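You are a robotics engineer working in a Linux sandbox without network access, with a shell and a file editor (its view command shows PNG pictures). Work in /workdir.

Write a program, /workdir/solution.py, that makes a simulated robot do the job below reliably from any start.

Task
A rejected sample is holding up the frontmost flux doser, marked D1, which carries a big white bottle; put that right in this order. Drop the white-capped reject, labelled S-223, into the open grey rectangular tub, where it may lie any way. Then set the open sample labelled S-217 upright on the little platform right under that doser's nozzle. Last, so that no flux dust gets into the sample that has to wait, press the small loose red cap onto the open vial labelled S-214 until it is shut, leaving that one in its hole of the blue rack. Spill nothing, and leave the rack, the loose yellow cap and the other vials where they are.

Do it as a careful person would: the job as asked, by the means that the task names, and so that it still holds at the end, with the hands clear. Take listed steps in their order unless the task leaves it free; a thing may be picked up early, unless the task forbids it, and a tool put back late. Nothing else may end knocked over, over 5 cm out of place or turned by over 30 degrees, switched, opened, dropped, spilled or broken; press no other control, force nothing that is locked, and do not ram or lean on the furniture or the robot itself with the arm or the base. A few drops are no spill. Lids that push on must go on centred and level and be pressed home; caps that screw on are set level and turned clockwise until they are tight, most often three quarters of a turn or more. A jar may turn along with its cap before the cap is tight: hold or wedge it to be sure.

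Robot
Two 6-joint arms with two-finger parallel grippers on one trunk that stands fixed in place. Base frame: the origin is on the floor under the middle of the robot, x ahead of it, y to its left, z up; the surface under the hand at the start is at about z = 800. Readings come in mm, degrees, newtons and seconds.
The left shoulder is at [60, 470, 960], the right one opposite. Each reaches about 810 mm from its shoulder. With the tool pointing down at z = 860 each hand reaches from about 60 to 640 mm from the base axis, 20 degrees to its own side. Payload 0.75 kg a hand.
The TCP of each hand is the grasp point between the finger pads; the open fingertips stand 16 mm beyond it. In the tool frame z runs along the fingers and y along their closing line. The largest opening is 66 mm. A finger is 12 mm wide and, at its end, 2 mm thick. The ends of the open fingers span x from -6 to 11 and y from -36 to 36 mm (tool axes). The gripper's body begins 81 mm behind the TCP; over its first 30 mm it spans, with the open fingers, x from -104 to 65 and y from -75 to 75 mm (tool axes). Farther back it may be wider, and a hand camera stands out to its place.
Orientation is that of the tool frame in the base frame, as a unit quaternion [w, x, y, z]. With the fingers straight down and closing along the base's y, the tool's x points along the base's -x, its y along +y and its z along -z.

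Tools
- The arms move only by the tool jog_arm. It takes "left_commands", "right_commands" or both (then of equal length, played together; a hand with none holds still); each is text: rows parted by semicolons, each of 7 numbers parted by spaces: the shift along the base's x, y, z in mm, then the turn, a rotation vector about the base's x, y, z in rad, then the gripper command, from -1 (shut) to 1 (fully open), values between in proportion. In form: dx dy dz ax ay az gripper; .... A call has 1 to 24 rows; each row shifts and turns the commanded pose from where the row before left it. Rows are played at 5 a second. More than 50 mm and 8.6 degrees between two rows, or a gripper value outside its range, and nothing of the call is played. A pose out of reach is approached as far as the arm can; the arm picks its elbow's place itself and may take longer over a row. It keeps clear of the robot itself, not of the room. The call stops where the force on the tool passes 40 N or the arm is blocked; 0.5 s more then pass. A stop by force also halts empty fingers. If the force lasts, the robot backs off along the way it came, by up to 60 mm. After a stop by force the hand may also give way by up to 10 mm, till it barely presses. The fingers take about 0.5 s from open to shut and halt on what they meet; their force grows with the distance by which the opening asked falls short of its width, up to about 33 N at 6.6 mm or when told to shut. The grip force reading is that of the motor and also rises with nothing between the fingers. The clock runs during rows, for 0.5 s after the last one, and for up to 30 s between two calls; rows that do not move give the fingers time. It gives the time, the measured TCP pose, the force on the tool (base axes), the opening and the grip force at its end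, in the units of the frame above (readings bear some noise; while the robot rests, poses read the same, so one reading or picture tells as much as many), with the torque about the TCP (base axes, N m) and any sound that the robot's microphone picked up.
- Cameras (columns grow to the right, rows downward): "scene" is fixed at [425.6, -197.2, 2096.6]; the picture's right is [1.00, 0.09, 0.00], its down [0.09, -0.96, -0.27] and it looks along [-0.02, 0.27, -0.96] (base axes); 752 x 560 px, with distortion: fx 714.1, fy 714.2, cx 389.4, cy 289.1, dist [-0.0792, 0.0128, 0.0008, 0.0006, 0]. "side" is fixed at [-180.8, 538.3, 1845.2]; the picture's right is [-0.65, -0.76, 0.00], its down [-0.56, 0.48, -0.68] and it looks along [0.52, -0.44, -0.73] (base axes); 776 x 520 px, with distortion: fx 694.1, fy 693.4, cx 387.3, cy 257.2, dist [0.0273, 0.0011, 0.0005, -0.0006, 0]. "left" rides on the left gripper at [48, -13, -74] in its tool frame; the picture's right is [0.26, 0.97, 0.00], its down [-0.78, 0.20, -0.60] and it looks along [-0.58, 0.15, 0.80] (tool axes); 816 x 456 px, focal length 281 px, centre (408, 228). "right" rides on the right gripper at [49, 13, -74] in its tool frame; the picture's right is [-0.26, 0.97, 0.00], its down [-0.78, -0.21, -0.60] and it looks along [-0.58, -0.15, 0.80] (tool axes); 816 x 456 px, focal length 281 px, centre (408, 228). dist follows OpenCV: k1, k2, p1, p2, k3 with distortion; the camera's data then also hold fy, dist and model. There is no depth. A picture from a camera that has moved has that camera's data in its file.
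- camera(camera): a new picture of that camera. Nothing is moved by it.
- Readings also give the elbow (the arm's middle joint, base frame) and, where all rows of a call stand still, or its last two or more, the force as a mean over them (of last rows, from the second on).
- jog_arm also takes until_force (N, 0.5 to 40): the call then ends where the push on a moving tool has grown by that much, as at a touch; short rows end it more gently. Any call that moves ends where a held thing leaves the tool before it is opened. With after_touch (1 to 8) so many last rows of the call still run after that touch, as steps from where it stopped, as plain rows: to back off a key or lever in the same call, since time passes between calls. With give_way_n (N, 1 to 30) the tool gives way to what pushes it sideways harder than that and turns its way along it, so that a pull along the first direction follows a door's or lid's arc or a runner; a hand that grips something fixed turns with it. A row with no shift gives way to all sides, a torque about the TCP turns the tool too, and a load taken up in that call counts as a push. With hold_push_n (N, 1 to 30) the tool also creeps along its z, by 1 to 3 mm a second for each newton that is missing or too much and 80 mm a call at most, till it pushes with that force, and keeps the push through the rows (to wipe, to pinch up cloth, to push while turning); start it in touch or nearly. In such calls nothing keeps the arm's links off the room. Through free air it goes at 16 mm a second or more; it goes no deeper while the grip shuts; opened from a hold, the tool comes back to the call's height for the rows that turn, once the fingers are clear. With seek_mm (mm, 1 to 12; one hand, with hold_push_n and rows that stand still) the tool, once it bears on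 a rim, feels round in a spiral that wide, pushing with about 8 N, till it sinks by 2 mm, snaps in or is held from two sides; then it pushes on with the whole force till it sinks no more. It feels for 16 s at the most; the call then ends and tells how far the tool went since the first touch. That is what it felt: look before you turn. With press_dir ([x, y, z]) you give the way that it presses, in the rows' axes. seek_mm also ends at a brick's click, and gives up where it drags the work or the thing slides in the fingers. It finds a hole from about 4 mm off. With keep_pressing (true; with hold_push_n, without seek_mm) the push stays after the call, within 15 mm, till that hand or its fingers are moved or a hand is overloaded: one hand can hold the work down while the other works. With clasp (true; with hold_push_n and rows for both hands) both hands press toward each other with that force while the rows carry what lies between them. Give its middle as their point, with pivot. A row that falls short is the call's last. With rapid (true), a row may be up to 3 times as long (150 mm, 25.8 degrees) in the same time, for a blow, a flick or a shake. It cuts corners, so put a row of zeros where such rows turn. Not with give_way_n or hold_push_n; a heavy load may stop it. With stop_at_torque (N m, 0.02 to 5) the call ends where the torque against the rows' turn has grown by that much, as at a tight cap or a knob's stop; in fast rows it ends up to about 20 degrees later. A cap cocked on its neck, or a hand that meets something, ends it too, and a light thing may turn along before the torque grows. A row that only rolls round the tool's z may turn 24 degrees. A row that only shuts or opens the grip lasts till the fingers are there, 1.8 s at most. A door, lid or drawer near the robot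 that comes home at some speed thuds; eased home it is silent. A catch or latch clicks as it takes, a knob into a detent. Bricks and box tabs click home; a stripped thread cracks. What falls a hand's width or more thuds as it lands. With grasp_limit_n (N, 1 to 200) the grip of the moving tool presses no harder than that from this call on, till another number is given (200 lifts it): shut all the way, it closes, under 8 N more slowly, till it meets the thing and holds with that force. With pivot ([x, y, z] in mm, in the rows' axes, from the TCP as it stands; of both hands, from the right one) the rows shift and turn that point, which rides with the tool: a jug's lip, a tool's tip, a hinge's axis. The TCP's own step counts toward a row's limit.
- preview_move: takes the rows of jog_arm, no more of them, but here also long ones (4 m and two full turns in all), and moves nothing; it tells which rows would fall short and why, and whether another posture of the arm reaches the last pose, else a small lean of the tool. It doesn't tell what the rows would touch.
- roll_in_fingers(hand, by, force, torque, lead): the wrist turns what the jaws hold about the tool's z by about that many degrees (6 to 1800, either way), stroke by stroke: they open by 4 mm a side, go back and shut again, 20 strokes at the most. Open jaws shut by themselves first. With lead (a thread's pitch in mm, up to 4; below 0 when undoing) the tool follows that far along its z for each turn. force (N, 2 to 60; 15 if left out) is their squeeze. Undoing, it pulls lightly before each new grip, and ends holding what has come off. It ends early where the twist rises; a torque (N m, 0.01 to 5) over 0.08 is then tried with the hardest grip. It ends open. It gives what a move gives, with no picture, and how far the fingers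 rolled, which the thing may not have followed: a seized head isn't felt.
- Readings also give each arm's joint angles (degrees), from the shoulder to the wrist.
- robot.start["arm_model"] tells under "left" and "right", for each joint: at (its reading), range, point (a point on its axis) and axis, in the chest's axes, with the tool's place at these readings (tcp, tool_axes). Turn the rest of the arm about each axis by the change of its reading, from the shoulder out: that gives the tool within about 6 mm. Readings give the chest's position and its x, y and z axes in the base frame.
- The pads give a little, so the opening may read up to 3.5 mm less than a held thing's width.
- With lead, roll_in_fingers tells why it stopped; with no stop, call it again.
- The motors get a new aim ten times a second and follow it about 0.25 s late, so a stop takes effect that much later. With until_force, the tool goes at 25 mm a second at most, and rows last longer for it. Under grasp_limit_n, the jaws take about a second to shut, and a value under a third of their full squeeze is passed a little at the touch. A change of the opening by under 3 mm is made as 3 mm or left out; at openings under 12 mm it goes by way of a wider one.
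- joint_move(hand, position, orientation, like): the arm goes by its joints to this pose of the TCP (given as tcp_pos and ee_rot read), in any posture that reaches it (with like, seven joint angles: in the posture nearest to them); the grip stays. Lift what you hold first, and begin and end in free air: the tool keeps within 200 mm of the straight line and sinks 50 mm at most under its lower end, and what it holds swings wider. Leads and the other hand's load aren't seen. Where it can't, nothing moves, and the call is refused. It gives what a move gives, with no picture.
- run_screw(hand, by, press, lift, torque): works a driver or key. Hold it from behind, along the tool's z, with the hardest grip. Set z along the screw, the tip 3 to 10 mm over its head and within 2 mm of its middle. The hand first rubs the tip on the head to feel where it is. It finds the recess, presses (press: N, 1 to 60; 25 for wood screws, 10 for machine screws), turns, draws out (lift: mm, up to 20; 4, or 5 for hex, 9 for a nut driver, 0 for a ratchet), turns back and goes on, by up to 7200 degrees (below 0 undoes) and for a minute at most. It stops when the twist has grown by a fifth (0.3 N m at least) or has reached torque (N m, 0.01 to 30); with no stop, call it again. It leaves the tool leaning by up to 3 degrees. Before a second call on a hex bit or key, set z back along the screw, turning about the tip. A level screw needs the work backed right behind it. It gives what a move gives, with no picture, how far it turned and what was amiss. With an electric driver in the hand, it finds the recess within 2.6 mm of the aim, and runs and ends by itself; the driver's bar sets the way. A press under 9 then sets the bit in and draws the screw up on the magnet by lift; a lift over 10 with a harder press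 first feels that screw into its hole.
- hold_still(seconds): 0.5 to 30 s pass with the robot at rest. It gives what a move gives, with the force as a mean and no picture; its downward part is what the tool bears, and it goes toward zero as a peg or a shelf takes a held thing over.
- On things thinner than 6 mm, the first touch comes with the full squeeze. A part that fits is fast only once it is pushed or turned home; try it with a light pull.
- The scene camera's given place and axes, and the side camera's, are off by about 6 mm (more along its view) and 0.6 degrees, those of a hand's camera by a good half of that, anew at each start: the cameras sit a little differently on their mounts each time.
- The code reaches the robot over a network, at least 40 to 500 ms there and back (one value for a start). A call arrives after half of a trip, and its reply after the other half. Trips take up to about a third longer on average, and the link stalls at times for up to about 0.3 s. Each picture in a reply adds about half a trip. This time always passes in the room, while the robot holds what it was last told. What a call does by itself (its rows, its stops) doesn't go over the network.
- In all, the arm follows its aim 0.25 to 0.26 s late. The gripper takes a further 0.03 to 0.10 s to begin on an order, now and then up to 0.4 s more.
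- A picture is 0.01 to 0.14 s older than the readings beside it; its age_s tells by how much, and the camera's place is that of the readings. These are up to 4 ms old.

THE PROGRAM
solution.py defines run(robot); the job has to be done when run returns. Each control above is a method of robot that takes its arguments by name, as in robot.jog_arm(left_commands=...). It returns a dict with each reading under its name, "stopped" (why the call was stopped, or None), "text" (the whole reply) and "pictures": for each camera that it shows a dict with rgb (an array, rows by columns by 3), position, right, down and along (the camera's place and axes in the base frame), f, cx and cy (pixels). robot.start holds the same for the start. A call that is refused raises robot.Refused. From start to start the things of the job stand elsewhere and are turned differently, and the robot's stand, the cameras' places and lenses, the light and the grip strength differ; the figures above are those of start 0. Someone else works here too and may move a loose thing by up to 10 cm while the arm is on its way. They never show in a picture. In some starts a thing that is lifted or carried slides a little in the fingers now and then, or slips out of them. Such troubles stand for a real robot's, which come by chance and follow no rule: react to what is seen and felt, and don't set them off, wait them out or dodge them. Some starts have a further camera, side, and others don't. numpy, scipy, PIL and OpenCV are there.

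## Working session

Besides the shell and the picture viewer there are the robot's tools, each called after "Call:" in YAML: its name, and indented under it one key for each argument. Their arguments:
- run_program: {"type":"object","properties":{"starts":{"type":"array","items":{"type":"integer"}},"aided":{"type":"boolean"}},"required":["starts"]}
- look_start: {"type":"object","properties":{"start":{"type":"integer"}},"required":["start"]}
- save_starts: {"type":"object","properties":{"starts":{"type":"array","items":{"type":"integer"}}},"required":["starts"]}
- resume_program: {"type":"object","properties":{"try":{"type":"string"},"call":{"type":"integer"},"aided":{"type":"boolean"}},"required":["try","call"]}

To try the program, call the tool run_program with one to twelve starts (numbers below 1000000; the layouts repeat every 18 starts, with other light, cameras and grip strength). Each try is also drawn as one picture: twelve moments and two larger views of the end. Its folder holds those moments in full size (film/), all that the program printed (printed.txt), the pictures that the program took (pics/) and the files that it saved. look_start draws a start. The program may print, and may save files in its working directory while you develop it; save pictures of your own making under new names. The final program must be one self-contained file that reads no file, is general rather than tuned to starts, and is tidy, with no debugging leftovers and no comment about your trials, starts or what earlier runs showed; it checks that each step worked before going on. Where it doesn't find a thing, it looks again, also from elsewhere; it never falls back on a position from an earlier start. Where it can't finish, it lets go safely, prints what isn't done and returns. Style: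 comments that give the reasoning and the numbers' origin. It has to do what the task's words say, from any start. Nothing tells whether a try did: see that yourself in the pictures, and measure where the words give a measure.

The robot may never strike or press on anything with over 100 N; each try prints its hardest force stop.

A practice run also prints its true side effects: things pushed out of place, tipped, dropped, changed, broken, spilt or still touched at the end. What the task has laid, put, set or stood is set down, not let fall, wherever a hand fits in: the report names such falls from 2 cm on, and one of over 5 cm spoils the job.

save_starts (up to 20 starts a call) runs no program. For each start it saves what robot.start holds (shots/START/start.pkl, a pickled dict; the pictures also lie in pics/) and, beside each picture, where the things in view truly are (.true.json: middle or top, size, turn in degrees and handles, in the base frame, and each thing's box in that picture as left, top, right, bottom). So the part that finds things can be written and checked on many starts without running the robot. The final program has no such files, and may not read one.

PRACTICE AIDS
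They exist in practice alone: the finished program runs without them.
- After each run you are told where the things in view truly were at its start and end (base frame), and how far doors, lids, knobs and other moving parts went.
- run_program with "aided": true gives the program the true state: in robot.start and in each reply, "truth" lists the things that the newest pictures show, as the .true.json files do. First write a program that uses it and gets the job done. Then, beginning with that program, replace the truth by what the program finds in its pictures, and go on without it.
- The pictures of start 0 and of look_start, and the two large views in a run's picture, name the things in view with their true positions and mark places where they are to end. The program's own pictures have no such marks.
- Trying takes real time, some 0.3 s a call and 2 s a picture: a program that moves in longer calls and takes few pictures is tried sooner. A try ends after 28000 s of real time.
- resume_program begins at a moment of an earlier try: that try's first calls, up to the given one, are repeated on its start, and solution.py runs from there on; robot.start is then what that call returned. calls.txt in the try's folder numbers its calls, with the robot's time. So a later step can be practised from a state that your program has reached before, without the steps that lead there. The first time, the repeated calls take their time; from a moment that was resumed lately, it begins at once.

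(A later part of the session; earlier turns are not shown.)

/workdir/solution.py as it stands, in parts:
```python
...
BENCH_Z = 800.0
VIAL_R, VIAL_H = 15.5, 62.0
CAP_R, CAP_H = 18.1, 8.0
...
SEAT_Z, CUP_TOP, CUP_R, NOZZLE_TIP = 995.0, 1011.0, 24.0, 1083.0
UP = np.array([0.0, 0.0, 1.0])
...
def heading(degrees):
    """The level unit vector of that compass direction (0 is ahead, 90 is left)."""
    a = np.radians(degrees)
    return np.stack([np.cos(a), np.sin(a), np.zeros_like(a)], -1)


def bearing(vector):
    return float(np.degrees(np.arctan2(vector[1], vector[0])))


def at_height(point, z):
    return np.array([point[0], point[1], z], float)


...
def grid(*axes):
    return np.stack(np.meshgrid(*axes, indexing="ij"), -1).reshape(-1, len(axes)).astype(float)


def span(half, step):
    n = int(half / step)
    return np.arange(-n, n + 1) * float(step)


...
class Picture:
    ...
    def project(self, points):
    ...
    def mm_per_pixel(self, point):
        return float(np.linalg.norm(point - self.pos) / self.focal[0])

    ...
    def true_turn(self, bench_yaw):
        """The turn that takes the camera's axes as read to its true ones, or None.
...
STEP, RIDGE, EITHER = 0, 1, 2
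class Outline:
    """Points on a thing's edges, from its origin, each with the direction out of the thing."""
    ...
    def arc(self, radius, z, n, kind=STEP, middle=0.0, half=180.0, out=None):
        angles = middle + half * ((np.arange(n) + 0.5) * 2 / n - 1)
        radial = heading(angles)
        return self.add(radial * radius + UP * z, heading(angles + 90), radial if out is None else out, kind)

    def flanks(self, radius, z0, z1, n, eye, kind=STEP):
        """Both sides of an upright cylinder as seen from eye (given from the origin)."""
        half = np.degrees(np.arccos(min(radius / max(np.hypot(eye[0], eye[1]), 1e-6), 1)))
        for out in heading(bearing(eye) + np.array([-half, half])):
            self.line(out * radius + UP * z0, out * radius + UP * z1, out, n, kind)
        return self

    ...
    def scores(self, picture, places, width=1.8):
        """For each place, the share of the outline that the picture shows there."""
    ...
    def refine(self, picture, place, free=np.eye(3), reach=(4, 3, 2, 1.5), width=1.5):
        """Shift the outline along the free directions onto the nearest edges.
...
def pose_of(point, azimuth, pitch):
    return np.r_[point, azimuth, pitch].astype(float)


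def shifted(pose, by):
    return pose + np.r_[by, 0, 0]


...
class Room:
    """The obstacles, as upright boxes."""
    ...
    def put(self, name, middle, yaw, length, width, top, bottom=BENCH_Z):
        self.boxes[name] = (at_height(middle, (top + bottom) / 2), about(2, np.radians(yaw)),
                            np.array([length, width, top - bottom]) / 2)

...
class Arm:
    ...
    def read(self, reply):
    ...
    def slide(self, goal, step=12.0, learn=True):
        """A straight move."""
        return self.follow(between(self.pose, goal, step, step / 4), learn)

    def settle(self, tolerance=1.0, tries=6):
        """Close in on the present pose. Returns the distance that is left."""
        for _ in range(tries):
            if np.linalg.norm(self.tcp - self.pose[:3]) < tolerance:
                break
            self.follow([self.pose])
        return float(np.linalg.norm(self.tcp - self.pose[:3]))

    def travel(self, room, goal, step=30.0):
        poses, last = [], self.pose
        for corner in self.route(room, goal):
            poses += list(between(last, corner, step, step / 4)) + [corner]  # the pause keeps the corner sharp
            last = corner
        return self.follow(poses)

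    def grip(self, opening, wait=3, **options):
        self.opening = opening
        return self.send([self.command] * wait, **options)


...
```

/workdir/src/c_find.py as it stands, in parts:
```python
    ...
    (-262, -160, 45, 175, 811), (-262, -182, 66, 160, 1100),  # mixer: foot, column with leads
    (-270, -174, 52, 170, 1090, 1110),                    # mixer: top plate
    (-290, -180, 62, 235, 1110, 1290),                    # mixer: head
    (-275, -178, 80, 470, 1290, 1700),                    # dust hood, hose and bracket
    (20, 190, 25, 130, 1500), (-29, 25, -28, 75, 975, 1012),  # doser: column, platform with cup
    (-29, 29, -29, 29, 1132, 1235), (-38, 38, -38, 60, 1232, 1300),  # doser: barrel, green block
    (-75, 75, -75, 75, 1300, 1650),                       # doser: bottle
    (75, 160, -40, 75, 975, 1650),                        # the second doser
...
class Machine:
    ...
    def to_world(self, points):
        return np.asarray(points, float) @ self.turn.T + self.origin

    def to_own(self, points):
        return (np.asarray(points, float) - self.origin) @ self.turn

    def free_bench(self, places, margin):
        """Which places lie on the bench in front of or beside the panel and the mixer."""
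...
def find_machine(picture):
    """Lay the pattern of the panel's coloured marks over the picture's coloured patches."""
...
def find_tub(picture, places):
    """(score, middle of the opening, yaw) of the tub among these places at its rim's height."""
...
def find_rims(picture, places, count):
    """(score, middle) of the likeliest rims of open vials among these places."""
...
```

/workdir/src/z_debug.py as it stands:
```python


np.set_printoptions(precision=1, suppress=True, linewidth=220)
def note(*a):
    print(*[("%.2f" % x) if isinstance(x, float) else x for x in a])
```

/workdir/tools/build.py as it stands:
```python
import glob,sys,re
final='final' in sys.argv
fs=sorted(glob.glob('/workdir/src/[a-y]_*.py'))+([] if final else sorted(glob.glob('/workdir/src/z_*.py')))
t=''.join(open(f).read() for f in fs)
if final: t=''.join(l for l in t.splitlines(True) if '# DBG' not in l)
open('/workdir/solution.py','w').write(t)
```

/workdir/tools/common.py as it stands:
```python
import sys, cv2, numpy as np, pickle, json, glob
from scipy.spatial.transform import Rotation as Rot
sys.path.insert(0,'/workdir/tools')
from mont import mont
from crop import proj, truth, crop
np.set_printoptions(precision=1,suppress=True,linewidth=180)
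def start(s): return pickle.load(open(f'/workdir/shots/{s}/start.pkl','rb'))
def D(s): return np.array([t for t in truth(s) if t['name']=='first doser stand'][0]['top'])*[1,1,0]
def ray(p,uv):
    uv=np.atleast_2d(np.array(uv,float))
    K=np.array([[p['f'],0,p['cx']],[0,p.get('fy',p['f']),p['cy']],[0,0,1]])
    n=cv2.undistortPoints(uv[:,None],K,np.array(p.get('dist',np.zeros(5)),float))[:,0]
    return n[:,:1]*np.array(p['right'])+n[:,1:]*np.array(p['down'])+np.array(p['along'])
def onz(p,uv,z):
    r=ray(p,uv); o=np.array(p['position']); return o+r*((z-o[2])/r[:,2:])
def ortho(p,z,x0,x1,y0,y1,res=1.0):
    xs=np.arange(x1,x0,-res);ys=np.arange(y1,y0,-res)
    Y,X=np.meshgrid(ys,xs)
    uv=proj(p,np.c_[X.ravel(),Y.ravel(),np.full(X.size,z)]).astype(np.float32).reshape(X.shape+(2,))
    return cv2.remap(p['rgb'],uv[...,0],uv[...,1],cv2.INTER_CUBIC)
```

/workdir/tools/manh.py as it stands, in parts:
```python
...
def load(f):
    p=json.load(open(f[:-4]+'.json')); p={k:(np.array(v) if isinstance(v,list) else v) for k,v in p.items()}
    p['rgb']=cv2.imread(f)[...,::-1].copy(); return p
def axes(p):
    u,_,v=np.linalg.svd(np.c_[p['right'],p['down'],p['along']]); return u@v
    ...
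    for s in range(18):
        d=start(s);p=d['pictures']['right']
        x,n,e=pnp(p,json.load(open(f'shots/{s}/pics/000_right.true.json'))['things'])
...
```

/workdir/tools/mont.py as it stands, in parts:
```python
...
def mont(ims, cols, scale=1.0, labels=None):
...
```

View /workdir/view/a.png

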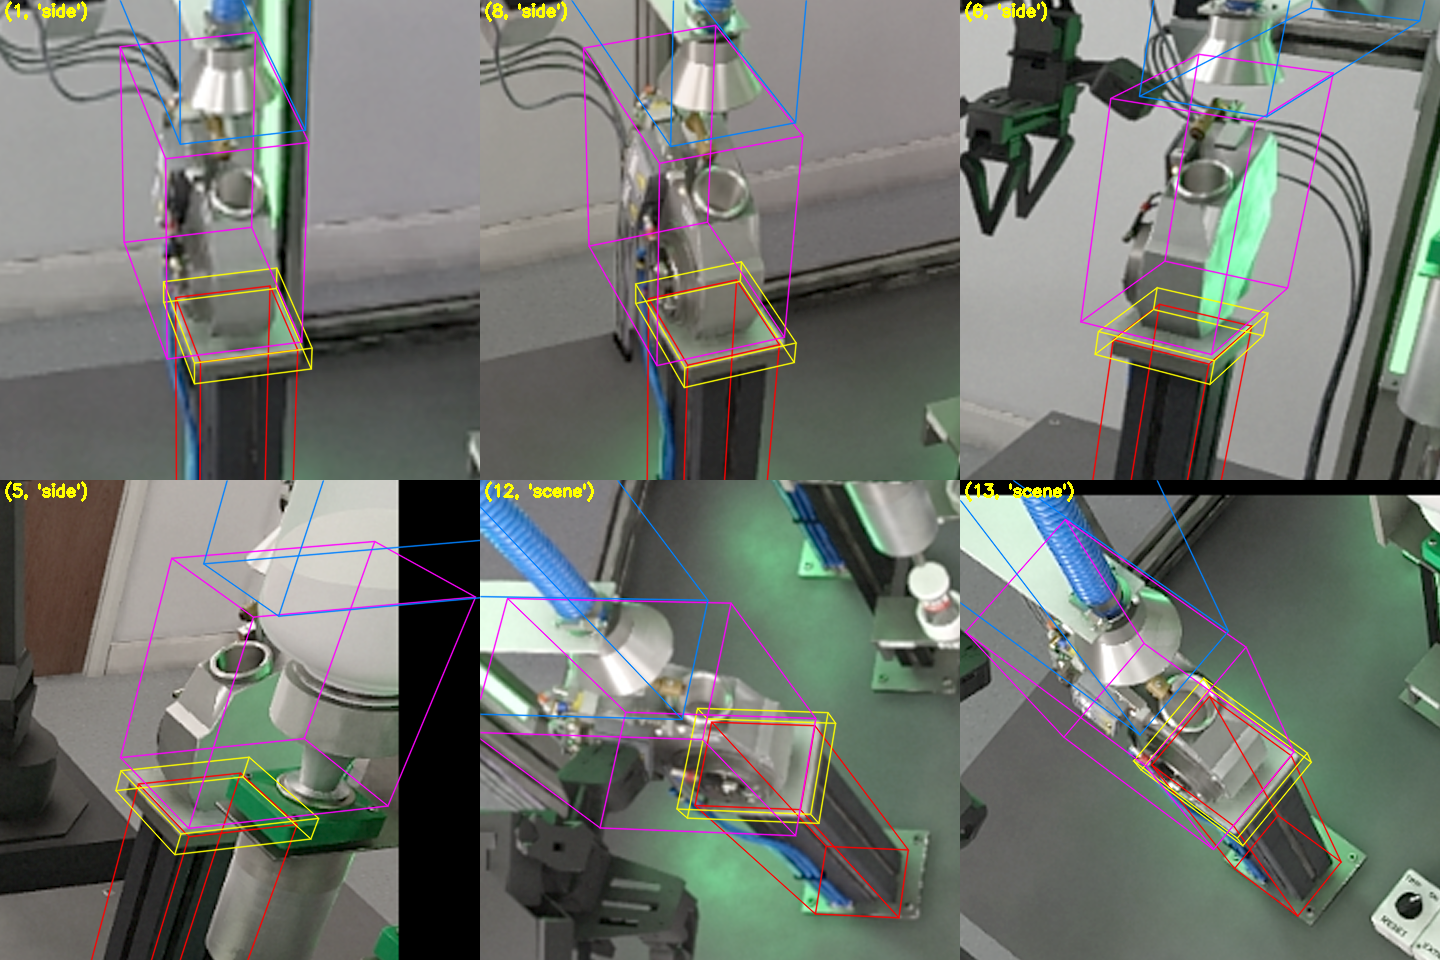

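```bash
cd /workdir; python3 - <<'E'
import re
p='src/c_find.py';t=open(p).read()
t=t.replace("""    (-270, -174, 52, 170, 1090, 1110),                    # mixer: top plate
    (-290, -180, 62, 235, 1110, 1290),                    # mixer: head
""","""    (-267, -178, 55, 170, 1090, 1108),                    # mixer: top plate
    (-272, -192, 69, 150, 1108, 1260),                    # mixer: head
    (-285, -192, 125, 235, 1108, 1290),                   # mixer: valves and clamp
""")
t=t.replace("""(20, 190, 25, 130, 1500), (-29, 25, -28, 75, 975, 1012),  # doser: column, platform with cup
    (-29, 29, -29, 29, 1132, 1235), (-38, 38, -38, 60, 1232, 1300),  # doser: barrel, green block
""","""(30, 190, 40, 130, 1500), (-29, 25, -28, 75, 975, 1012),  # doser: column, platform with cup
    (-29, 29, -12, 12, 1132, 1235), (-12, 12, -29, 29, 1132, 1235),  # doser: round barrel
    (-22, 22, -22, 22, 1132, 1235), (-38, 38, -38, 60, 1232, 1300),  # and the green block over it
""")
t+='''

def doser_outline(eye, parts=("cup", "nozzle")):
    """The doser's round parts about its axis, as a hand camera sees them from beside the cup."""
    outline, near = Outline(full=0.3), bearing(eye)
    if "cup" in parts:
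        outline.flanks(CUP_R, CUP_TOP - 15, CUP_TOP - 2, 12, eye)
        for side in (-1, 1):  # the cup's top edge, left and right of a vial in it
            outline.arc(CUP_R - 1, CUP_TOP, 4, STEP, near + side * 112, 12, UP)
    if "nozzle" in parts:
        outline.flanks(5.5, NOZZLE_TIP + 2, NOZZLE_TIP + 24, 8, eye, EITHER)
        outline.arc(5.5, NOZZLE_TIP, 4, STEP, near, 45, -UP)
        outline.flanks(29, 1138, 1200, 10, eye, EITHER).arc(29, 1134, 12, EITHER, near, 65, -UP)
    if "cap" in parts:
        top = SEAT_Z + VIAL_H + 3
        outline.flanks(CAP_R, top - CAP_H + 1, top - 1, 5, eye)
        outline.arc(CAP_R, top, 14, STEP, near, 70, UP).arc(CAP_R, top - CAP_H, 14, STEP, near, 55, -UP)
    return outline


def find_doser(picture, guess, reach, parts):
    """(share of the outline seen, foot of the doser's axis) within reach of the guess."""
    ahead = heading(bearing(guess - picture.pos))
    frame = np.array([ahead, np.cross(UP, ahead), UP])
    step = 2 * picture.mm_per_pixel(guess + UP * 1040)
    places = guess + grid(span(reach, 6), span(reach, step), span(0.75 * reach, step)) @ frame
    place = places[doser_outline(picture.pos - guess, parts).scores(picture, places).argmax()]
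    for _ in range(2):
        place, share = doser_outline(picture.pos - place, parts).refine(picture, place)
    return share, place
'''
open(p,'w').write(t)
E
cat > src/y_main.py <<'E'


def run(robot):
    scene = Picture(robot.start["pictures"]["scene"])
    m = find_machine(scene); room = Room(m)
    pl=m.to_world(grid(np.arange(-520,-40,3),np.arange(-850,150,3),[912]));pl=pl[m.free_bench(pl,25)]
    sc,tub,tyaw=find_tub(scene,pl); room.put('tub',tub,tyaw,85,70,912)
    pl=m.to_world(grid(np.arange(-520,-40,2),np.arange(-430,150,2),[862]));pl=pl[m.free_bench(pl,10)]
    vial=find_rims(scene,pl,1)[0][1]
    a = Arm(robot,'left')
    def look(tag):
        r=robot.camera(camera='left'); p=Picture(r['pictures']['left'])
        C=p.true_turn(m.yaw)
        if C is not None: a.turn=C
        note(tag,'turn',None if C is None else np.degrees(Rotation.from_matrix(C).as_rotvec()))
        p.pos=a.tcp+a.turn@(p.pos-a.read_tcp); p.axes=a.turn@p.axes
        keep(tag,p,a,m)
        return p
    def fix(tag,reach,parts):
        p=look(tag); sh,pl=find_doser(p,m.origin,reach,parts); a.shift=a.shift+m.origin-pl
        note(tag,sh,'off',pl-m.origin,'shift',a.shift,'tcp',m.to_own(a.tcp))
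    az=25;P=22
    g=pose_of(m.to_world([0,0,SEAT_Z+38])-heading(az)*3,az,P)
    a.travel(room,shifted(g,-heading(az+15)*110+UP*10)+[0,0,0,10,0])
    fix('far',36,('cup','nozzle','cap'))
    for gap in (44,22,0,66):
        a.grip(gap,4); look('gap%d'%gap); note(a.gap)
    a.slide(shifted(g,-heading(az)*45)); a.settle()
    fix('near',10,('cup','nozzle','cap'))
    a.slide(shifted(g,-heading(az)*10)); a.settle()
    fix('near2',8,('cup','nozzle','cap'))
    a.slide(g); a.settle()
    fix('at',8,('cup','nozzle'))
    a.grip(0,5); note('gap',a.gap,a.reply['left_gripper_force'],a.tcp-g[:3])
    fix('held',8,('cup','nozzle'))
    a.slide(shifted(g,UP*14),6); a.slide(shifted(g,UP*19.5),6); a.settle(1.2,2)
    fix('lifted',8,('cup','nozzle'))
    for d in (12,26,45):
        a.slide(shifted(g,UP*19.5-heading(az)*d),6)
    fix('out',8,('cup','nozzle'))
    a.slide(shifted(g,UP*25-heading(az+15)*110)+[0,0,0,10,0])
    az2=bearing(tub-a.link.shoulder)+40
    h=pose_of(at_height(tub,1000)-heading(az2)*10,az2,55)
    a.travel(room,h); look('tub_hover'); 
    keep('scene',Picture(robot.camera(camera='scene')['pictures']['scene']),a,m)
    a.slide(pose_of(at_height(tub,975),az2,35)); look('tub_hover2')
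    a.slide(pose_of(at_height(tub,932),az2,35)); a.settle(3); look('tub_low')
    a.grip(66,4)
    a.slide(pose_of(at_height(tub,980),az2,50));a.slide(pose_of(at_height(tub,980),az2,85)); look('tub_after')
    az3=-10
    v=pose_of(at_height(vial,BENCH_Z+42)-heading(az3)*3,az3,P)
    a.travel(room,pose_of(at_height(vial,930)-heading(az3)*40,az3,60)); look('vial_hi')
    a.slide(pose_of(at_height(vial,900)-heading(az3)*50,az3,40)); look('vial_mid')
    a.slide(shifted(v,-heading(az3)*45+UP*20)); look('vial_lo')
    a.slide(shifted(v,-heading(az3)*35));a.settle(); look('vial_lo2')
    a.slide(v);a.settle(); look('vial_at')
    a.grip(0,5); note('gap',a.gap); look('vial_held')
    a.slide(shifted(v,UP*30)); look('vial_up30')
    a.slide(shifted(v,UP*110)); look('vial_up110')
    a.travel(room,shifted(g,UP*25-heading(az+15)*110)+[0,0,0,10,0]); fix('far2',14,('cup','nozzle'))
    a.slide(shifted(g,UP*25-heading(az)*45));a.settle(); fix('near3',8,('cup','nozzle'))
    a.slide(shifted(g,UP*25));a.settle(); fix('over',8,('cup','nozzle'))
E
cat >> src/z_debug.py <<'E'
import pickle
_n=[0]
def keep(tag,p,arm=None,machine=None,**extra):
    _n[0]+=1
    d=dict(jpg=cv2.imencode('.png',p.rgb)[1],position=p.pos,right=p.axes[:,0],down=p.axes[:,1],along=p.axes[:,2],f=p.focal[0],fy=p.focal[1],cx=p.centre[0],cy=p.centre[1],dist=p.dist,**extra)
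    if arm is not None: d.update(tcp=arm.tcp,axes=arm.axes,gap=arm.gap,shift=arm.shift,turn=arm.turn,hand=arm.hand,pose=arm.pose)
    if machine is not None: d.update(origin=machine.origin,yaw=machine.yaw)
    pickle.dump(d,open('k%03d_%s.pkl'%(_n[0],tag),'wb'))
E
python3 tools/build.py
cat > tools/dev.py <<'E'
import sys,time,glob,pickle,os; sys.path.insert(0,'/workdir/tools'); sys.path.insert(0,'/workdir')
from common import *
from solution import *
def kept(f):
    d=pickle.load(open(f,'rb')); d['rgb']=cv2.imdecode(d['jpg'],1); return Picture(d),d
def shown(p,gamma=.7): return ((p.rgb[...,::-1]/255.)**gamma*255).astype(np.uint8).copy()
def draw(p,items,k=1,box=None,gamma=.7):
    im=shown(p,gamma); x0=y0=0
    if box: x0,y0,x1,y1=box; im=im[y0:y1,x0:x1]
    im=cv2.resize(im,None,fx=k,fy=k,interpolation=cv2.INTER_CUBIC)
    for j,pts in enumerate(items):
        for u in p.project(pts).reshape(-1,2):
            c=((u-[x0,y0]+.5)*k-.5)
            if np.abs(c).max()<5000: cv2.circle(im,tuple((c*16).astype(int)),16,[(0,0,255),(255,0,255),(0,255,255),(255,128,0)][j%4],-1,cv2.LINE_AA,4)
    return im
def last(n=1): return sorted(glob.glob('/workdir/runs/*'))[-n]
E
cat > /tmp/t.py <<'E'
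exec(open('/workdir/tools/dev.py').read())
from manh import load
ims=[]
for f in ['runs/002_start9/pics/018_left.png','runs/003_start9/pics/024_left.png']:
    p=Picture(load(f));p.axes=p.true_turn(0)@p.axes;t0=time.time()
    parts=('cup','nozzle','cap');sh,pl=find_doser(p,D(9)+[10,-15,5],36,parts);print(sh,pl,time.time()-t0)
    ims.append(draw(p,[doser_outline(p.pos-pl,parts).points+pl],2,(330,50,520,400)))
cv2.imwrite('view/a.png',mont(ims,2))
E
python3 /tmp/t.py
```

```text
0.7368036508560181 [701.9 314.5  -0.5] 0.3578338623046875
0.7395774722099304 [702.  314.2  -0.4] 0.31384992599487305
```

View /workdir/view/a.png

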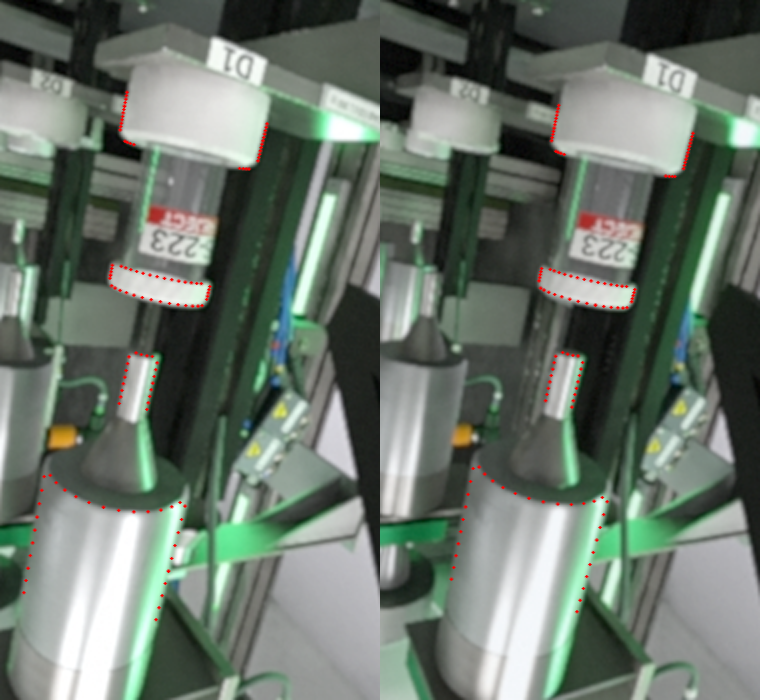

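```bash
cd /workdir && ls -la . src tools runs && wc -l src/* && cat src/a_geom.py src/b_see.py
```

```text
.:
total 76
drwxr-xr-x  9 agent agent  4096 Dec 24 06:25 .
drwxr-xr-x 22 root  root   4096 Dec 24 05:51 ..
drwxr-xr-x  2 agent agent  4096 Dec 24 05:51 pics
drwxr-xr-x  4 agent agent  4096 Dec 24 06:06 runs
drwxr-xr-x 60 agent agent  4096 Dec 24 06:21 shots
-rw-r--r--  1 agent agent 39194 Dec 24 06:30 solution.py
drwxr-xr-x  2 agent agent  4096 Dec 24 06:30 src
drwxr-xr-x  3 agent agent  4096 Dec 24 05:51 start0
drwxr-xr-x  2 agent agent  4096 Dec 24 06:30 tools
drwxr-xr-x  2 agent agent  4096 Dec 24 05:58 view

runs:
total 16
drwxr-xr-x 4 agent agent 4096 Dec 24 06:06 .
drwxr-xr-x 9 agent agent 4096 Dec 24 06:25 ..
drwxr-xr-x 4 agent agent 4096 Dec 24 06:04 002_start9
drwxr-xr-x 4 agent agent 4096 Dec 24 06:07 003_start9

src:
total 56
drwxr-xr-x 2 agent agent  4096 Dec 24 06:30 .
drwxr-xr-x 9 agent agent  4096 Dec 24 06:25 ..
-rw-r--r-- 1 agent agent  1689 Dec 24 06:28 a_geom.py
-rw-r--r-- 1 agent agent 10570 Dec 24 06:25 b_see.py
-rw-r--r-- 1 agent agent  7773 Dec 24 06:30 c_find.py
-rw-r--r-- 1 agent agent 15212 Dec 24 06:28 d_arm.py
-rw-r--r-- 1 agent agent  3267 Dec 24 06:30 y_main.py
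-rw-r--r-- 1 agent agent   683 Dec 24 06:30 z_debug.py

tools:
total 43560
drwxr-xr-x 2 agent agent     4096 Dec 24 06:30 .
drwxr-xr-x 9 agent agent     4096 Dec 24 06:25 ..
-rw-r--r-- 1 agent agent     3383 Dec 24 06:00 ba.py
-rw-r--r-- 1 agent agent      304 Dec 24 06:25 build.py
-rw-r--r-- 1 agent agent 44549364 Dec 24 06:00 cams.pkl
-rw-r--r-- 1 agent agent     1117 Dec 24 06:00 common.py
-rw-r--r-- 1 agent agent     1274 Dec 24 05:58 crop.py
-rw-r--r-- 1 agent agent      867 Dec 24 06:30 dev.py
-rw-r--r-- 1 agent agent     1403 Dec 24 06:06 kin.py
-rw-r--r-- 1 agent agent     3083 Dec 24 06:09 manh.py
-rw-r--r-- 1 agent agent      824 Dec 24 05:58 mont.py
-rw-r--r-- 1 agent agent     1693 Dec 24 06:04 pnp.py
-rw-r--r-- 1 agent agent      793 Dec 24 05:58 summ.py
-rw-r--r-- 1 agent agent     1513 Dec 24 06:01 wire.py
   56 src/a_geom.py
  205 src/b_see.py
  150 src/c_find.py
  311 src/d_arm.py
   62 src/y_main.py
   13 src/z_debug.py
  797 total
import numpy as np
import cv2
from scipy.sparse.csgraph import dijkstra
from scipy.spatial.transform import Rotation

# ---------------------------------------------------------------------------
# Sizes of the things, in mm. Heights are above the floor.
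# ---------------------------------------------------------------------------
BENCH_Z = 800.0
VIAL_R, VIAL_H = 15.5, 62.0
CAP_R, CAP_H = 18.1, 8.0
TUB_L, TUB_W, TUB_H = 85.0, 70.0, 112.0
RACK_L, RACK_W, RACK_H, RACK_PITCH, RACK_FLOOR = 174.0, 86.0, 43.0, 42.0, 4.0
SEAT_Z, CUP_TOP, CUP_R, NOZZLE_TIP = 995.0, 1011.0, 24.0, 1083.0

UP = np.array([0.0, 0.0, 1.0])


def about(axis, angle):
    """Rotation matrices about x, y or z (0, 1, 2) for one angle or an array of angles."""
    angle = np.asarray(angle, float)
    i, j = (axis + 1) % 3, (axis + 2) % 3
    m = np.zeros(angle.shape + (3, 3))
    m[..., axis, axis] = 1
    m[..., i, i] = m[..., j, j] = np.cos(angle)
    m[..., j, i] = np.sin(angle)
    m[..., i, j] = -np.sin(angle)
    return m


def heading(degrees):
    """The level unit vector of that compass direction (0 is ahead, 90 is left)."""
    a = np.radians(degrees)
    return np.stack([np.cos(a), np.sin(a), np.zeros_like(a)], -1)


def bearing(vector):
    return float(np.degrees(np.arctan2(vector[1], vector[0])))


def at_height(point, z):
    return np.array([point[0], point[1], z], float)


def apart(a, b):
    """Distance on the level."""
    return float(np.hypot(a[0] - b[0], a[1] - b[1]))


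def grid(*axes):
    return np.stack(np.meshgrid(*axes, indexing="ij"), -1).reshape(-1, len(axes)).astype(float)


def span(half, step):
    n = int(half / step)
    return np.arange(-n, n + 1) * float(step)


# ---------------------------------------------------------------------------
# Pictures, and outlines that are fitted to them
# ---------------------------------------------------------------------------
class Picture:
    def __init__(self, data):
        self.rgb = np.asarray(data["rgb"])
        self.pos = np.array(data["position"], float)
        u, _, v = np.linalg.svd(np.c_[data["right"], data["down"], data["along"]])
        self.axes = u @ v
        self.focal = np.array([data["f"], data.get("fy", data["f"])], float)
        self.centre = np.array([data["cx"], data["cy"]], float)
        self.dist = np.array(data.get("dist", np.zeros(5)), float)
        soft = cv2.GaussianBlur(self.rgb.astype(np.float32), (0, 0), 0.7)
        r, g, b = np.moveaxis(soft, 2, 0)
        # Logarithms and ratios do not change with the exposure. The added
        # constants keep the grain of nearly black parts from looking like edges.
        self.layers = {
            "grey": np.log(soft.mean(2) + 25),
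            "red": (r - np.maximum(g, b)) / (r + 30),
            "green": (g - np.maximum(r, b)) / (g + 30),
            "blue": (b - np.maximum(r, g)) / (b + 30),
            "yellow": (np.minimum(r, g) - b) / (np.maximum(r, g) + 30),
        }

    def project(self, points):
        c = (np.asarray(points) - self.pos) @ self.axes
        xy = c[..., :2] / np.maximum(c[..., 2:], 1.0)
        if self.dist.any():
            k1, k2, p1, p2, k3 = self.dist
            x, y = np.clip(xy[..., 0], -1.2, 1.2), np.clip(xy[..., 1], -1.2, 1.2)
            rr = x * x + y * y
            k = 1 + rr * (k1 + rr * (k2 + rr * k3))
            xy = np.stack([x * k + 2 * p1 * x * y + p2 * (rr + 2 * x * x),
                           y * k + 2 * p2 * x * y + p1 * (rr + 2 * y * y)], -1)
        return xy * self.focal + self.centre

    def rays(self, pixels):
        xy = (np.asarray(pixels, float).reshape(-1, 1, 2) - self.centre) / self.focal
        xy = cv2.undistortPoints(xy, np.eye(3), self.dist)[:, 0]
        return np.c_[xy, np.ones(len(xy))] @ self.axes.T

    def on_plane(self, pixels, z):
        rays = self.rays(pixels)
        return self.pos + rays * ((z - self.pos[2]) / np.minimum(rays[:, 2:], -1e-3))

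    def mm_per_pixel(self, point):
        return float(np.linalg.norm(point - self.pos) / self.focal[0])

    def sample(self, layer, pixels):
        """Values of a layer at these pixels; NaN outside the picture."""
        flat = np.asarray(pixels, np.float32).reshape(-1, 2)
        n = len(flat)
        flat = np.pad(flat, ((0, -n % 1024), (0, 0))).reshape(-1, 1024, 2)  # remap limits a side's length
        out = cv2.remap(self.layers[layer], flat, None, cv2.INTER_LINEAR, borderValue=np.nan)
        return out.ravel()[:n].reshape(np.shape(pixels)[:-1])

    def blobs(self, layer, least, z):
        """(middle, diameter) of each patch of a colour, taken to lie level at height z."""
        mask = (self.layers[layer] > least).astype(np.uint8)
        found = []
        for contour in cv2.findContours(mask, cv2.RETR_EXTERNAL, cv2.CHAIN_APPROX_NONE)[0]:
            if len(contour) < 10:
                continue
            hull = self.on_plane(cv2.convexHull(contour), z)
            m = cv2.moments(hull[:, :2].astype(np.float32))
            if m["m00"] > 20:
                middle = np.array([m["m10"] / m["m00"], m["m01"] / m["m00"], z])
                found.append((middle, 2 * np.sqrt(m["m00"] / np.pi) + self.mm_per_pixel(middle)))
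        return found

    def true_turn(self, bench_yaw):
        """The turn that takes the camera's axes as read to its true ones, or None.

        Nearly all straight edges of the machine run along the bench's three axes, so
        the plane through the camera and such an edge contains one of those axes.
        """
        grey = np.sqrt(cv2.cvtColor(self.rgb, cv2.COLOR_RGB2GRAY) / 255.0)
        lines = cv2.createLineSegmentDetector().detect((grey * 255).astype(np.uint8))[0]
        if lines is None:
            return None
        lines = lines[:, 0]
        length = np.linalg.norm(lines[:, 2:] - lines[:, :2], axis=1)
        lines, length = lines[length > 18], length[length > 18]
        if len(lines) < 20:
            return None
        bench = about(2, np.radians(bench_yaw))
        normals = np.cross(self.rays(lines[:, :2]), self.rays(lines[:, 2:])) @ bench
        normals /= np.linalg.norm(normals, axis=1, keepdims=True)
        noise = np.hypot(0.45 / length, 0.002)  # half a pixel over the edge's length
        steps = np.radians(span(7.5, 1.25))
        turns = Rotation.from_rotvec(grid(steps, steps, steps)).as_matrix()
        misfit = np.abs(turns @ normals.T).min(1)
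        votes = np.exp(-0.5 * (misfit / np.hypot(noise, 0.012)) ** 2) @ np.minimum(length, 80)
        turn = turns[votes.argmax()]
        for slack in (0.012, 0.008, 0.004, 0.002, 0, 0):
            n = normals @ turn.T
            axis = np.abs(n).argmin(1)
            error, slope = n[np.arange(len(n)), axis], np.cross(n, np.eye(3)[axis])
            sigma = np.hypot(noise, slack)
            weighted = slope.T / (sigma * (1 + (error / sigma / 1.5) ** 2)) ** 2
            information = weighted @ slope + np.eye(3) * 400
            turn = Rotation.from_rotvec(-np.linalg.solve(information, weighted @ error)).as_matrix() @ turn
        if np.sqrt(np.diag(np.linalg.inv(information))).max() > np.radians(0.6):
            return None
        return bench @ turn @ bench.T


# Kinds of edge: brighter inside than outside, a thin bright line, or a step either way.
STEP, RIDGE, EITHER = 0, 1, 2


class Outline:
    """Points on a thing's edges, from its origin, each with the direction out of the thing."""

    def __init__(self, layer="grey", full=0.25):
        self.layer, self.full = layer, full  # full: the contrast of a clear edge
        self.points, self.along, self.out = np.zeros((3, 0, 3))
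        self.kind = np.zeros(0, int)

    def add(self, points, along, out, kind):
        self.points = np.r_[self.points, points]
        self.along = np.r_[self.along, np.broadcast_to(along, points.shape)]
        self.out = np.r_[self.out, np.broadcast_to(out, points.shape)]
        self.kind = np.r_[self.kind, np.full(len(points), kind)]
        return self

    def line(self, a, b, out, n, kind=STEP):
        a, b = np.array(a, float), np.array(b, float)
        points = a + (b - a) * (np.arange(n)[:, None] + 0.5) / n
        return self.add(points, (b - a) / np.linalg.norm(b - a), out, kind)

    def arc(self, radius, z, n, kind=STEP, middle=0.0, half=180.0, out=None):
        angles = middle + half * ((np.arange(n) + 0.5) * 2 / n - 1)
        radial = heading(angles)
        return self.add(radial * radius + UP * z, heading(angles + 90), radial if out is None else out, kind)

    def flanks(self, radius, z0, z1, n, eye, kind=STEP):
        """Both sides of an upright cylinder as seen from eye (given from the origin)."""
        half = np.degrees(np.arccos(min(radius / max(np.hypot(eye[0], eye[1]), 1e-6), 1)))
        for out in heading(bearing(eye) + np.array([-half, half])):
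            self.line(out * radius + UP * z0, out * radius + UP * z1, out, n, kind)
        return self

    def pixels(self, picture, place):
        """The points in the picture, and the unit normals there that point outward."""
        points = self.points + place
        uv = picture.project(points)
        tangent = picture.project(points + self.along * 0.2) - uv
        normal = tangent[:, ::-1] * [1, -1]
        normal /= np.linalg.norm(normal, axis=1, keepdims=True) + 1e-12
        outward = ((picture.project(points + self.out * 0.2) - uv) * normal).sum(1, keepdims=True)
        return uv, np.where(outward < 0, -normal, normal)

    def response(self, picture, uv, normal, width):
        """Edge contrast at the pixels uv (..., points, 2), sampled width pixels to each side."""
        inner = picture.sample(self.layer, uv - normal * width)
        outer = picture.sample(self.layer, uv + normal * width)
        value = np.where(self.kind == EITHER, np.abs(inner - outer), inner - outer)
        if (self.kind == RIDGE).any():
            ridge = 2 * picture.sample(self.layer, uv) - inner - outer - np.abs(inner - outer) / 2
            value = np.where(self.kind == RIDGE, ridge, value)
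        return np.nan_to_num(value) / self.full

    def scores(self, picture, places, width=1.8):
        """For each place, the share of the outline that the picture shows there."""
        normal = self.pixels(picture, places.mean(0))[1]
        parts = []
        for chunk in np.array_split(places, len(places) // 4000 + 1):
            uv = picture.project(chunk[:, None] + self.points)
            parts.append(np.clip(self.response(picture, uv, normal, width), -0.5, 1).mean(1))
        return np.concatenate(parts)

    def refine(self, picture, place, free=np.eye(3), reach=(4, 3, 2, 1.5), width=1.5):
        """Shift the outline along the free directions onto the nearest edges.

        Returns the place and the share of the points that then lie on an edge.
        """
        place = np.array(place, float)
        for pixels in reach:
            uv, normal = self.pixels(picture, place)
            offsets = span(pixels, 0.25)
            value = self.response(picture, uv + offsets[:, None, None] * normal, normal, width)
            best = (value * (1 - 0.3 * (offsets[:, None] / pixels) ** 2)).argmax(0)
            near = np.abs(offsets[:, None] - offsets[best]) <= 0.75
            best = np.where(near, value, -np.inf).argmax(0)
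            error, strength = offsets[best], np.clip(value[best, np.arange(len(best))], 0, 1)
            slope = np.stack([((picture.project(self.points + place + d) - uv) * normal).sum(1) for d in free], 1)
            shift = np.zeros(len(free))
            for scale in (pixels, pixels / 2, 0.8, 0.6):
                weight = strength / (1 + ((error - slope @ shift) / scale) ** 2) ** 2
                shift = np.linalg.solve((slope.T * weight) @ slope + np.eye(len(free)) * 0.02, (slope.T * weight) @ error)
            place += shift @ free
        return place, float(np.mean(strength * (np.abs(error - slope @ shift) < 1.2)))


def peaks(places, scores, spacing, count):
    """The best places that lie at least spacing apart, as (score, place)."""
    found, scores = [], scores.copy()
    for _ in range(count):
        k = scores.argmax()
        found.append((float(scores[k]), places[k]))
        scores[np.linalg.norm(places[:, :2] - places[k, :2], axis=1) < spacing] = -1
    return found
```

```bash
cd /workdir && cat src/c_find.py
```

```text
# ---------------------------------------------------------------------------
# Finding the things
# ---------------------------------------------------------------------------
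# The machine's own frame has its origin on the floor under D1's nozzle, x away from the
# operator, y to the left. Its fixed parts were measured by triangulation from many views.
# Marks on the control panel: (colour, x, y, z, diameter).
PANEL_MARKS = [("yellow", -96.5, -389.8, 851.0, 59.0), ("red", -96.2, -389.8, 878.0, 38.0),
               ("red", -97.7, -108.9, 856.0, 36.0), ("green", -177.2, -297.3, 856.6, 21.0),
               ("blue", -177.3, -345.6, 856.8, 21.0)]
# Boxes round the fixed parts: (x0, x1, y0, y1, top) for those that stand on the bench,
# (x0, x1, y0, y1, bottom, top) for the others.
PANEL_BOX = (-222, -56, -428, -70, 853)
FIXED_BOXES = [
    PANEL_BOX, (-222, -150, -72, -15, 853),               # panel and its reset box
    (-205, -72, -412, -22, 884),                          # its knobs and buttons
    (-262, -160, 45, 175, 811), (-262, -182, 66, 160, 1100),  # mixer: foot, column with leads
    (-267, -178, 55, 170, 1090, 1108),                    # mixer: top plate
    (-272, -192, 69, 150, 1108, 1260),                    # mixer: head
    (-285, -192, 125, 235, 1108, 1290),                   # mixer: valves and clamp
    (-275, -178, 80, 470, 1290, 1700),                    # dust hood, hose and bracket
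    (30, 190, 40, 130, 1500), (-29, 25, -28, 75, 975, 1012),  # doser: column, platform with cup
    (-29, 29, -12, 12, 1132, 1235), (-12, 12, -29, 29, 1132, 1235),  # doser: round barrel
    (-22, 22, -22, 22, 1132, 1235), (-38, 38, -38, 60, 1232, 1300),  # and the green block over it
    (-75, 75, -75, 75, 1300, 1650),                       # doser: bottle
    (75, 160, -40, 75, 975, 1650),                        # the second doser
    (-70, 1200, -1500, 600, 1480, 1900),                  # the hood over the machine
]


class Machine:
    """Where the machine stands in the robot's frame."""

    def __init__(self, origin, yaw):
        self.origin, self.yaw = at_height(origin, 0), yaw
        self.turn = about(2, np.radians(yaw))

    def to_world(self, points):
        return np.asarray(points, float) @ self.turn.T + self.origin

    def to_own(self, points):
        return (np.asarray(points, float) - self.origin) @ self.turn

    def free_bench(self, places, margin):
        """Which places lie on the bench in front of or beside the panel and the mixer."""
        x, y, _ = self.to_own(places).T
        free = (x > -520) & (x < -40) & (y > -850) & (y < 150)
        for x0, x1, y0, y1, *_ in FIXED_BOXES[:4]:
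            free &= (x < x0 - margin) | (x > x1 + margin) | (y < y0 - margin) | (y > y1 + margin)
        return free


def find_machine(picture):
    """Lay the pattern of the panel's coloured marks over the picture's coloured patches."""
    seen = [[p for p, d in picture.blobs(colour, 0.28, z) if 0.7 * size < d < 1.35 * size]
            for colour, _, _, z, size in PANEL_MARKS]
    model = np.array([complex(x, y) for _, x, y, _, _ in PANEL_MARKS])
    marks = [(k, complex(p[0], p[1])) for k, patches in enumerate(seen) for p in patches]
    best = []
    for i, a in marks:
        for j, b in marks:
            wanted = model[j] - model[i]
            if i >= j or abs(wanted) < 80 or abs(abs(b - a) - abs(wanted)) > 8:
                continue
            turn = np.exp(1j * np.angle((b - a) / wanted))
            agree = {k: p for k, p in marks if abs(a + (model[k] - model[i]) * turn - p) < 8}
            if len(agree) > len(best) and turn.real > 0:
                best = list(agree.items())
    if len(best) < 4:
        return None
    own, found = model[[k for k, _ in best]], np.array([p for _, p in best])
    yaw = np.angle(np.vdot(own - own.mean(), found - found.mean()))
    origin = found.mean() - own.mean() * np.exp(1j * yaw)
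    return Machine((origin.real, origin.imag), float(np.degrees(yaw)))


def rim_outline(n=32):
    """An open vial's rim shows as a thin bright ring in the middle of its wall."""
    return Outline(full=0.3).arc(VIAL_R - 0.6, 0, n, RIDGE)


def tub_outline(yaw):
    """The tub's rim is a thin line that is lighter than the tub's inside."""
    outline = Outline(full=0.2)
    for side in range(4):
        out, along = heading(yaw + 90 * side), heading(yaw + 90 * side + 90)
        far, half = (TUB_L / 2, TUB_W / 2)[::1 if side % 2 == 0 else -1]
        outline.line(out * (far - 1.2) - along * (half - 6), out * (far - 1.2) + along * (half - 6), out, 9, RIDGE)
    return outline


def find_tub(picture, places):
    """(score, middle of the opening, yaw) of the tub among these places at its rim's height."""
    # Its inside is in deep shade: try the rim only where something dark shows in the opening.
    shade = picture.sample("grey", picture.project(places[:, None] + grid(span(20, 20), span(20, 20), [0])))
    places = places[np.sort(shade, axis=1)[:, 1] < np.median(picture.layers["grey"]) - 0.35]
    if len(places) == 0:
        return 0.0, None, 0.0
    width = max(1.6, 3.5 / picture.mm_per_pixel(places.mean(0)))
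    tried = [peak + (yaw,) for yaw in range(0, 180, 5)
             for peak in peaks(places, tub_outline(yaw).scores(picture, places, width), 30, 2)]
    best = (0.0, None, 0.0)
    for _, place, coarse in sorted(tried, key=lambda t: -t[0])[:8]:
        near = place + grid(span(3, 1), span(3, 1), [0])
        for yaw in coarse + span(3, 1.5):
            score, place = peaks(near, tub_outline(yaw).scores(picture, near, width), 1, 1)[0]
            if score > best[0]:
                best = (score, place, float(yaw))
    return best


def find_rims(picture, places, count):
    """(score, middle) of the likeliest rims of open vials among these places."""
    width = max(1.8, 2.5 / picture.mm_per_pixel(places.mean(0)))
    found = []
    for _, place in peaks(places, rim_outline(16).scores(picture, places, width), 15, 3 * count):
        near = place + grid(span(2, 0.5), span(2, 0.5), [0])
        found.append(peaks(near, rim_outline().scores(picture, near, width), 1, 1)[0])
    return sorted(found, key=lambda f: -f[0])[:count]


def doser_outline(eye, parts=("cup", "nozzle")):
    """The doser's round parts about its axis, as a hand camera sees them from beside the cup."""
    outline, near = Outline(full=0.3), bearing(eye)
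    if "cup" in parts:
        outline.flanks(CUP_R, CUP_TOP - 15, CUP_TOP - 2, 12, eye)
        for side in (-1, 1):  # the cup's top edge, left and right of a vial in it
            outline.arc(CUP_R - 1, CUP_TOP, 4, STEP, near + side * 112, 12, UP)
    if "nozzle" in parts:
        outline.flanks(5.5, NOZZLE_TIP + 2, NOZZLE_TIP + 24, 8, eye, EITHER)
        outline.arc(5.5, NOZZLE_TIP, 4, STEP, near, 45, -UP)
        outline.flanks(29, 1138, 1200, 10, eye, EITHER).arc(29, 1134, 12, EITHER, near, 65, -UP)
    if "cap" in parts:
        top = SEAT_Z + VIAL_H + 3
        outline.flanks(CAP_R, top - CAP_H + 1, top - 1, 5, eye)
        outline.arc(CAP_R, top, 14, STEP, near, 70, UP).arc(CAP_R, top - CAP_H, 14, STEP, near, 55, -UP)
    return outline


def find_doser(picture, guess, reach, parts):
    """(share of the outline seen, foot of the doser's axis) within reach of the guess."""
    ahead = heading(bearing(guess - picture.pos))
    frame = np.array([ahead, np.cross(UP, ahead), UP])
    step = 2 * picture.mm_per_pixel(guess + UP * 1040)
    places = guess + grid(span(reach, 6), span(reach, step), span(0.75 * reach, step)) @ frame
    place = places[doser_outline(picture.pos - guess, parts).scores(picture, places).argmax()]
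    for _ in range(2):
        place, share = doser_outline(picture.pos - place, parts).refine(picture, place)
    return share, place
```

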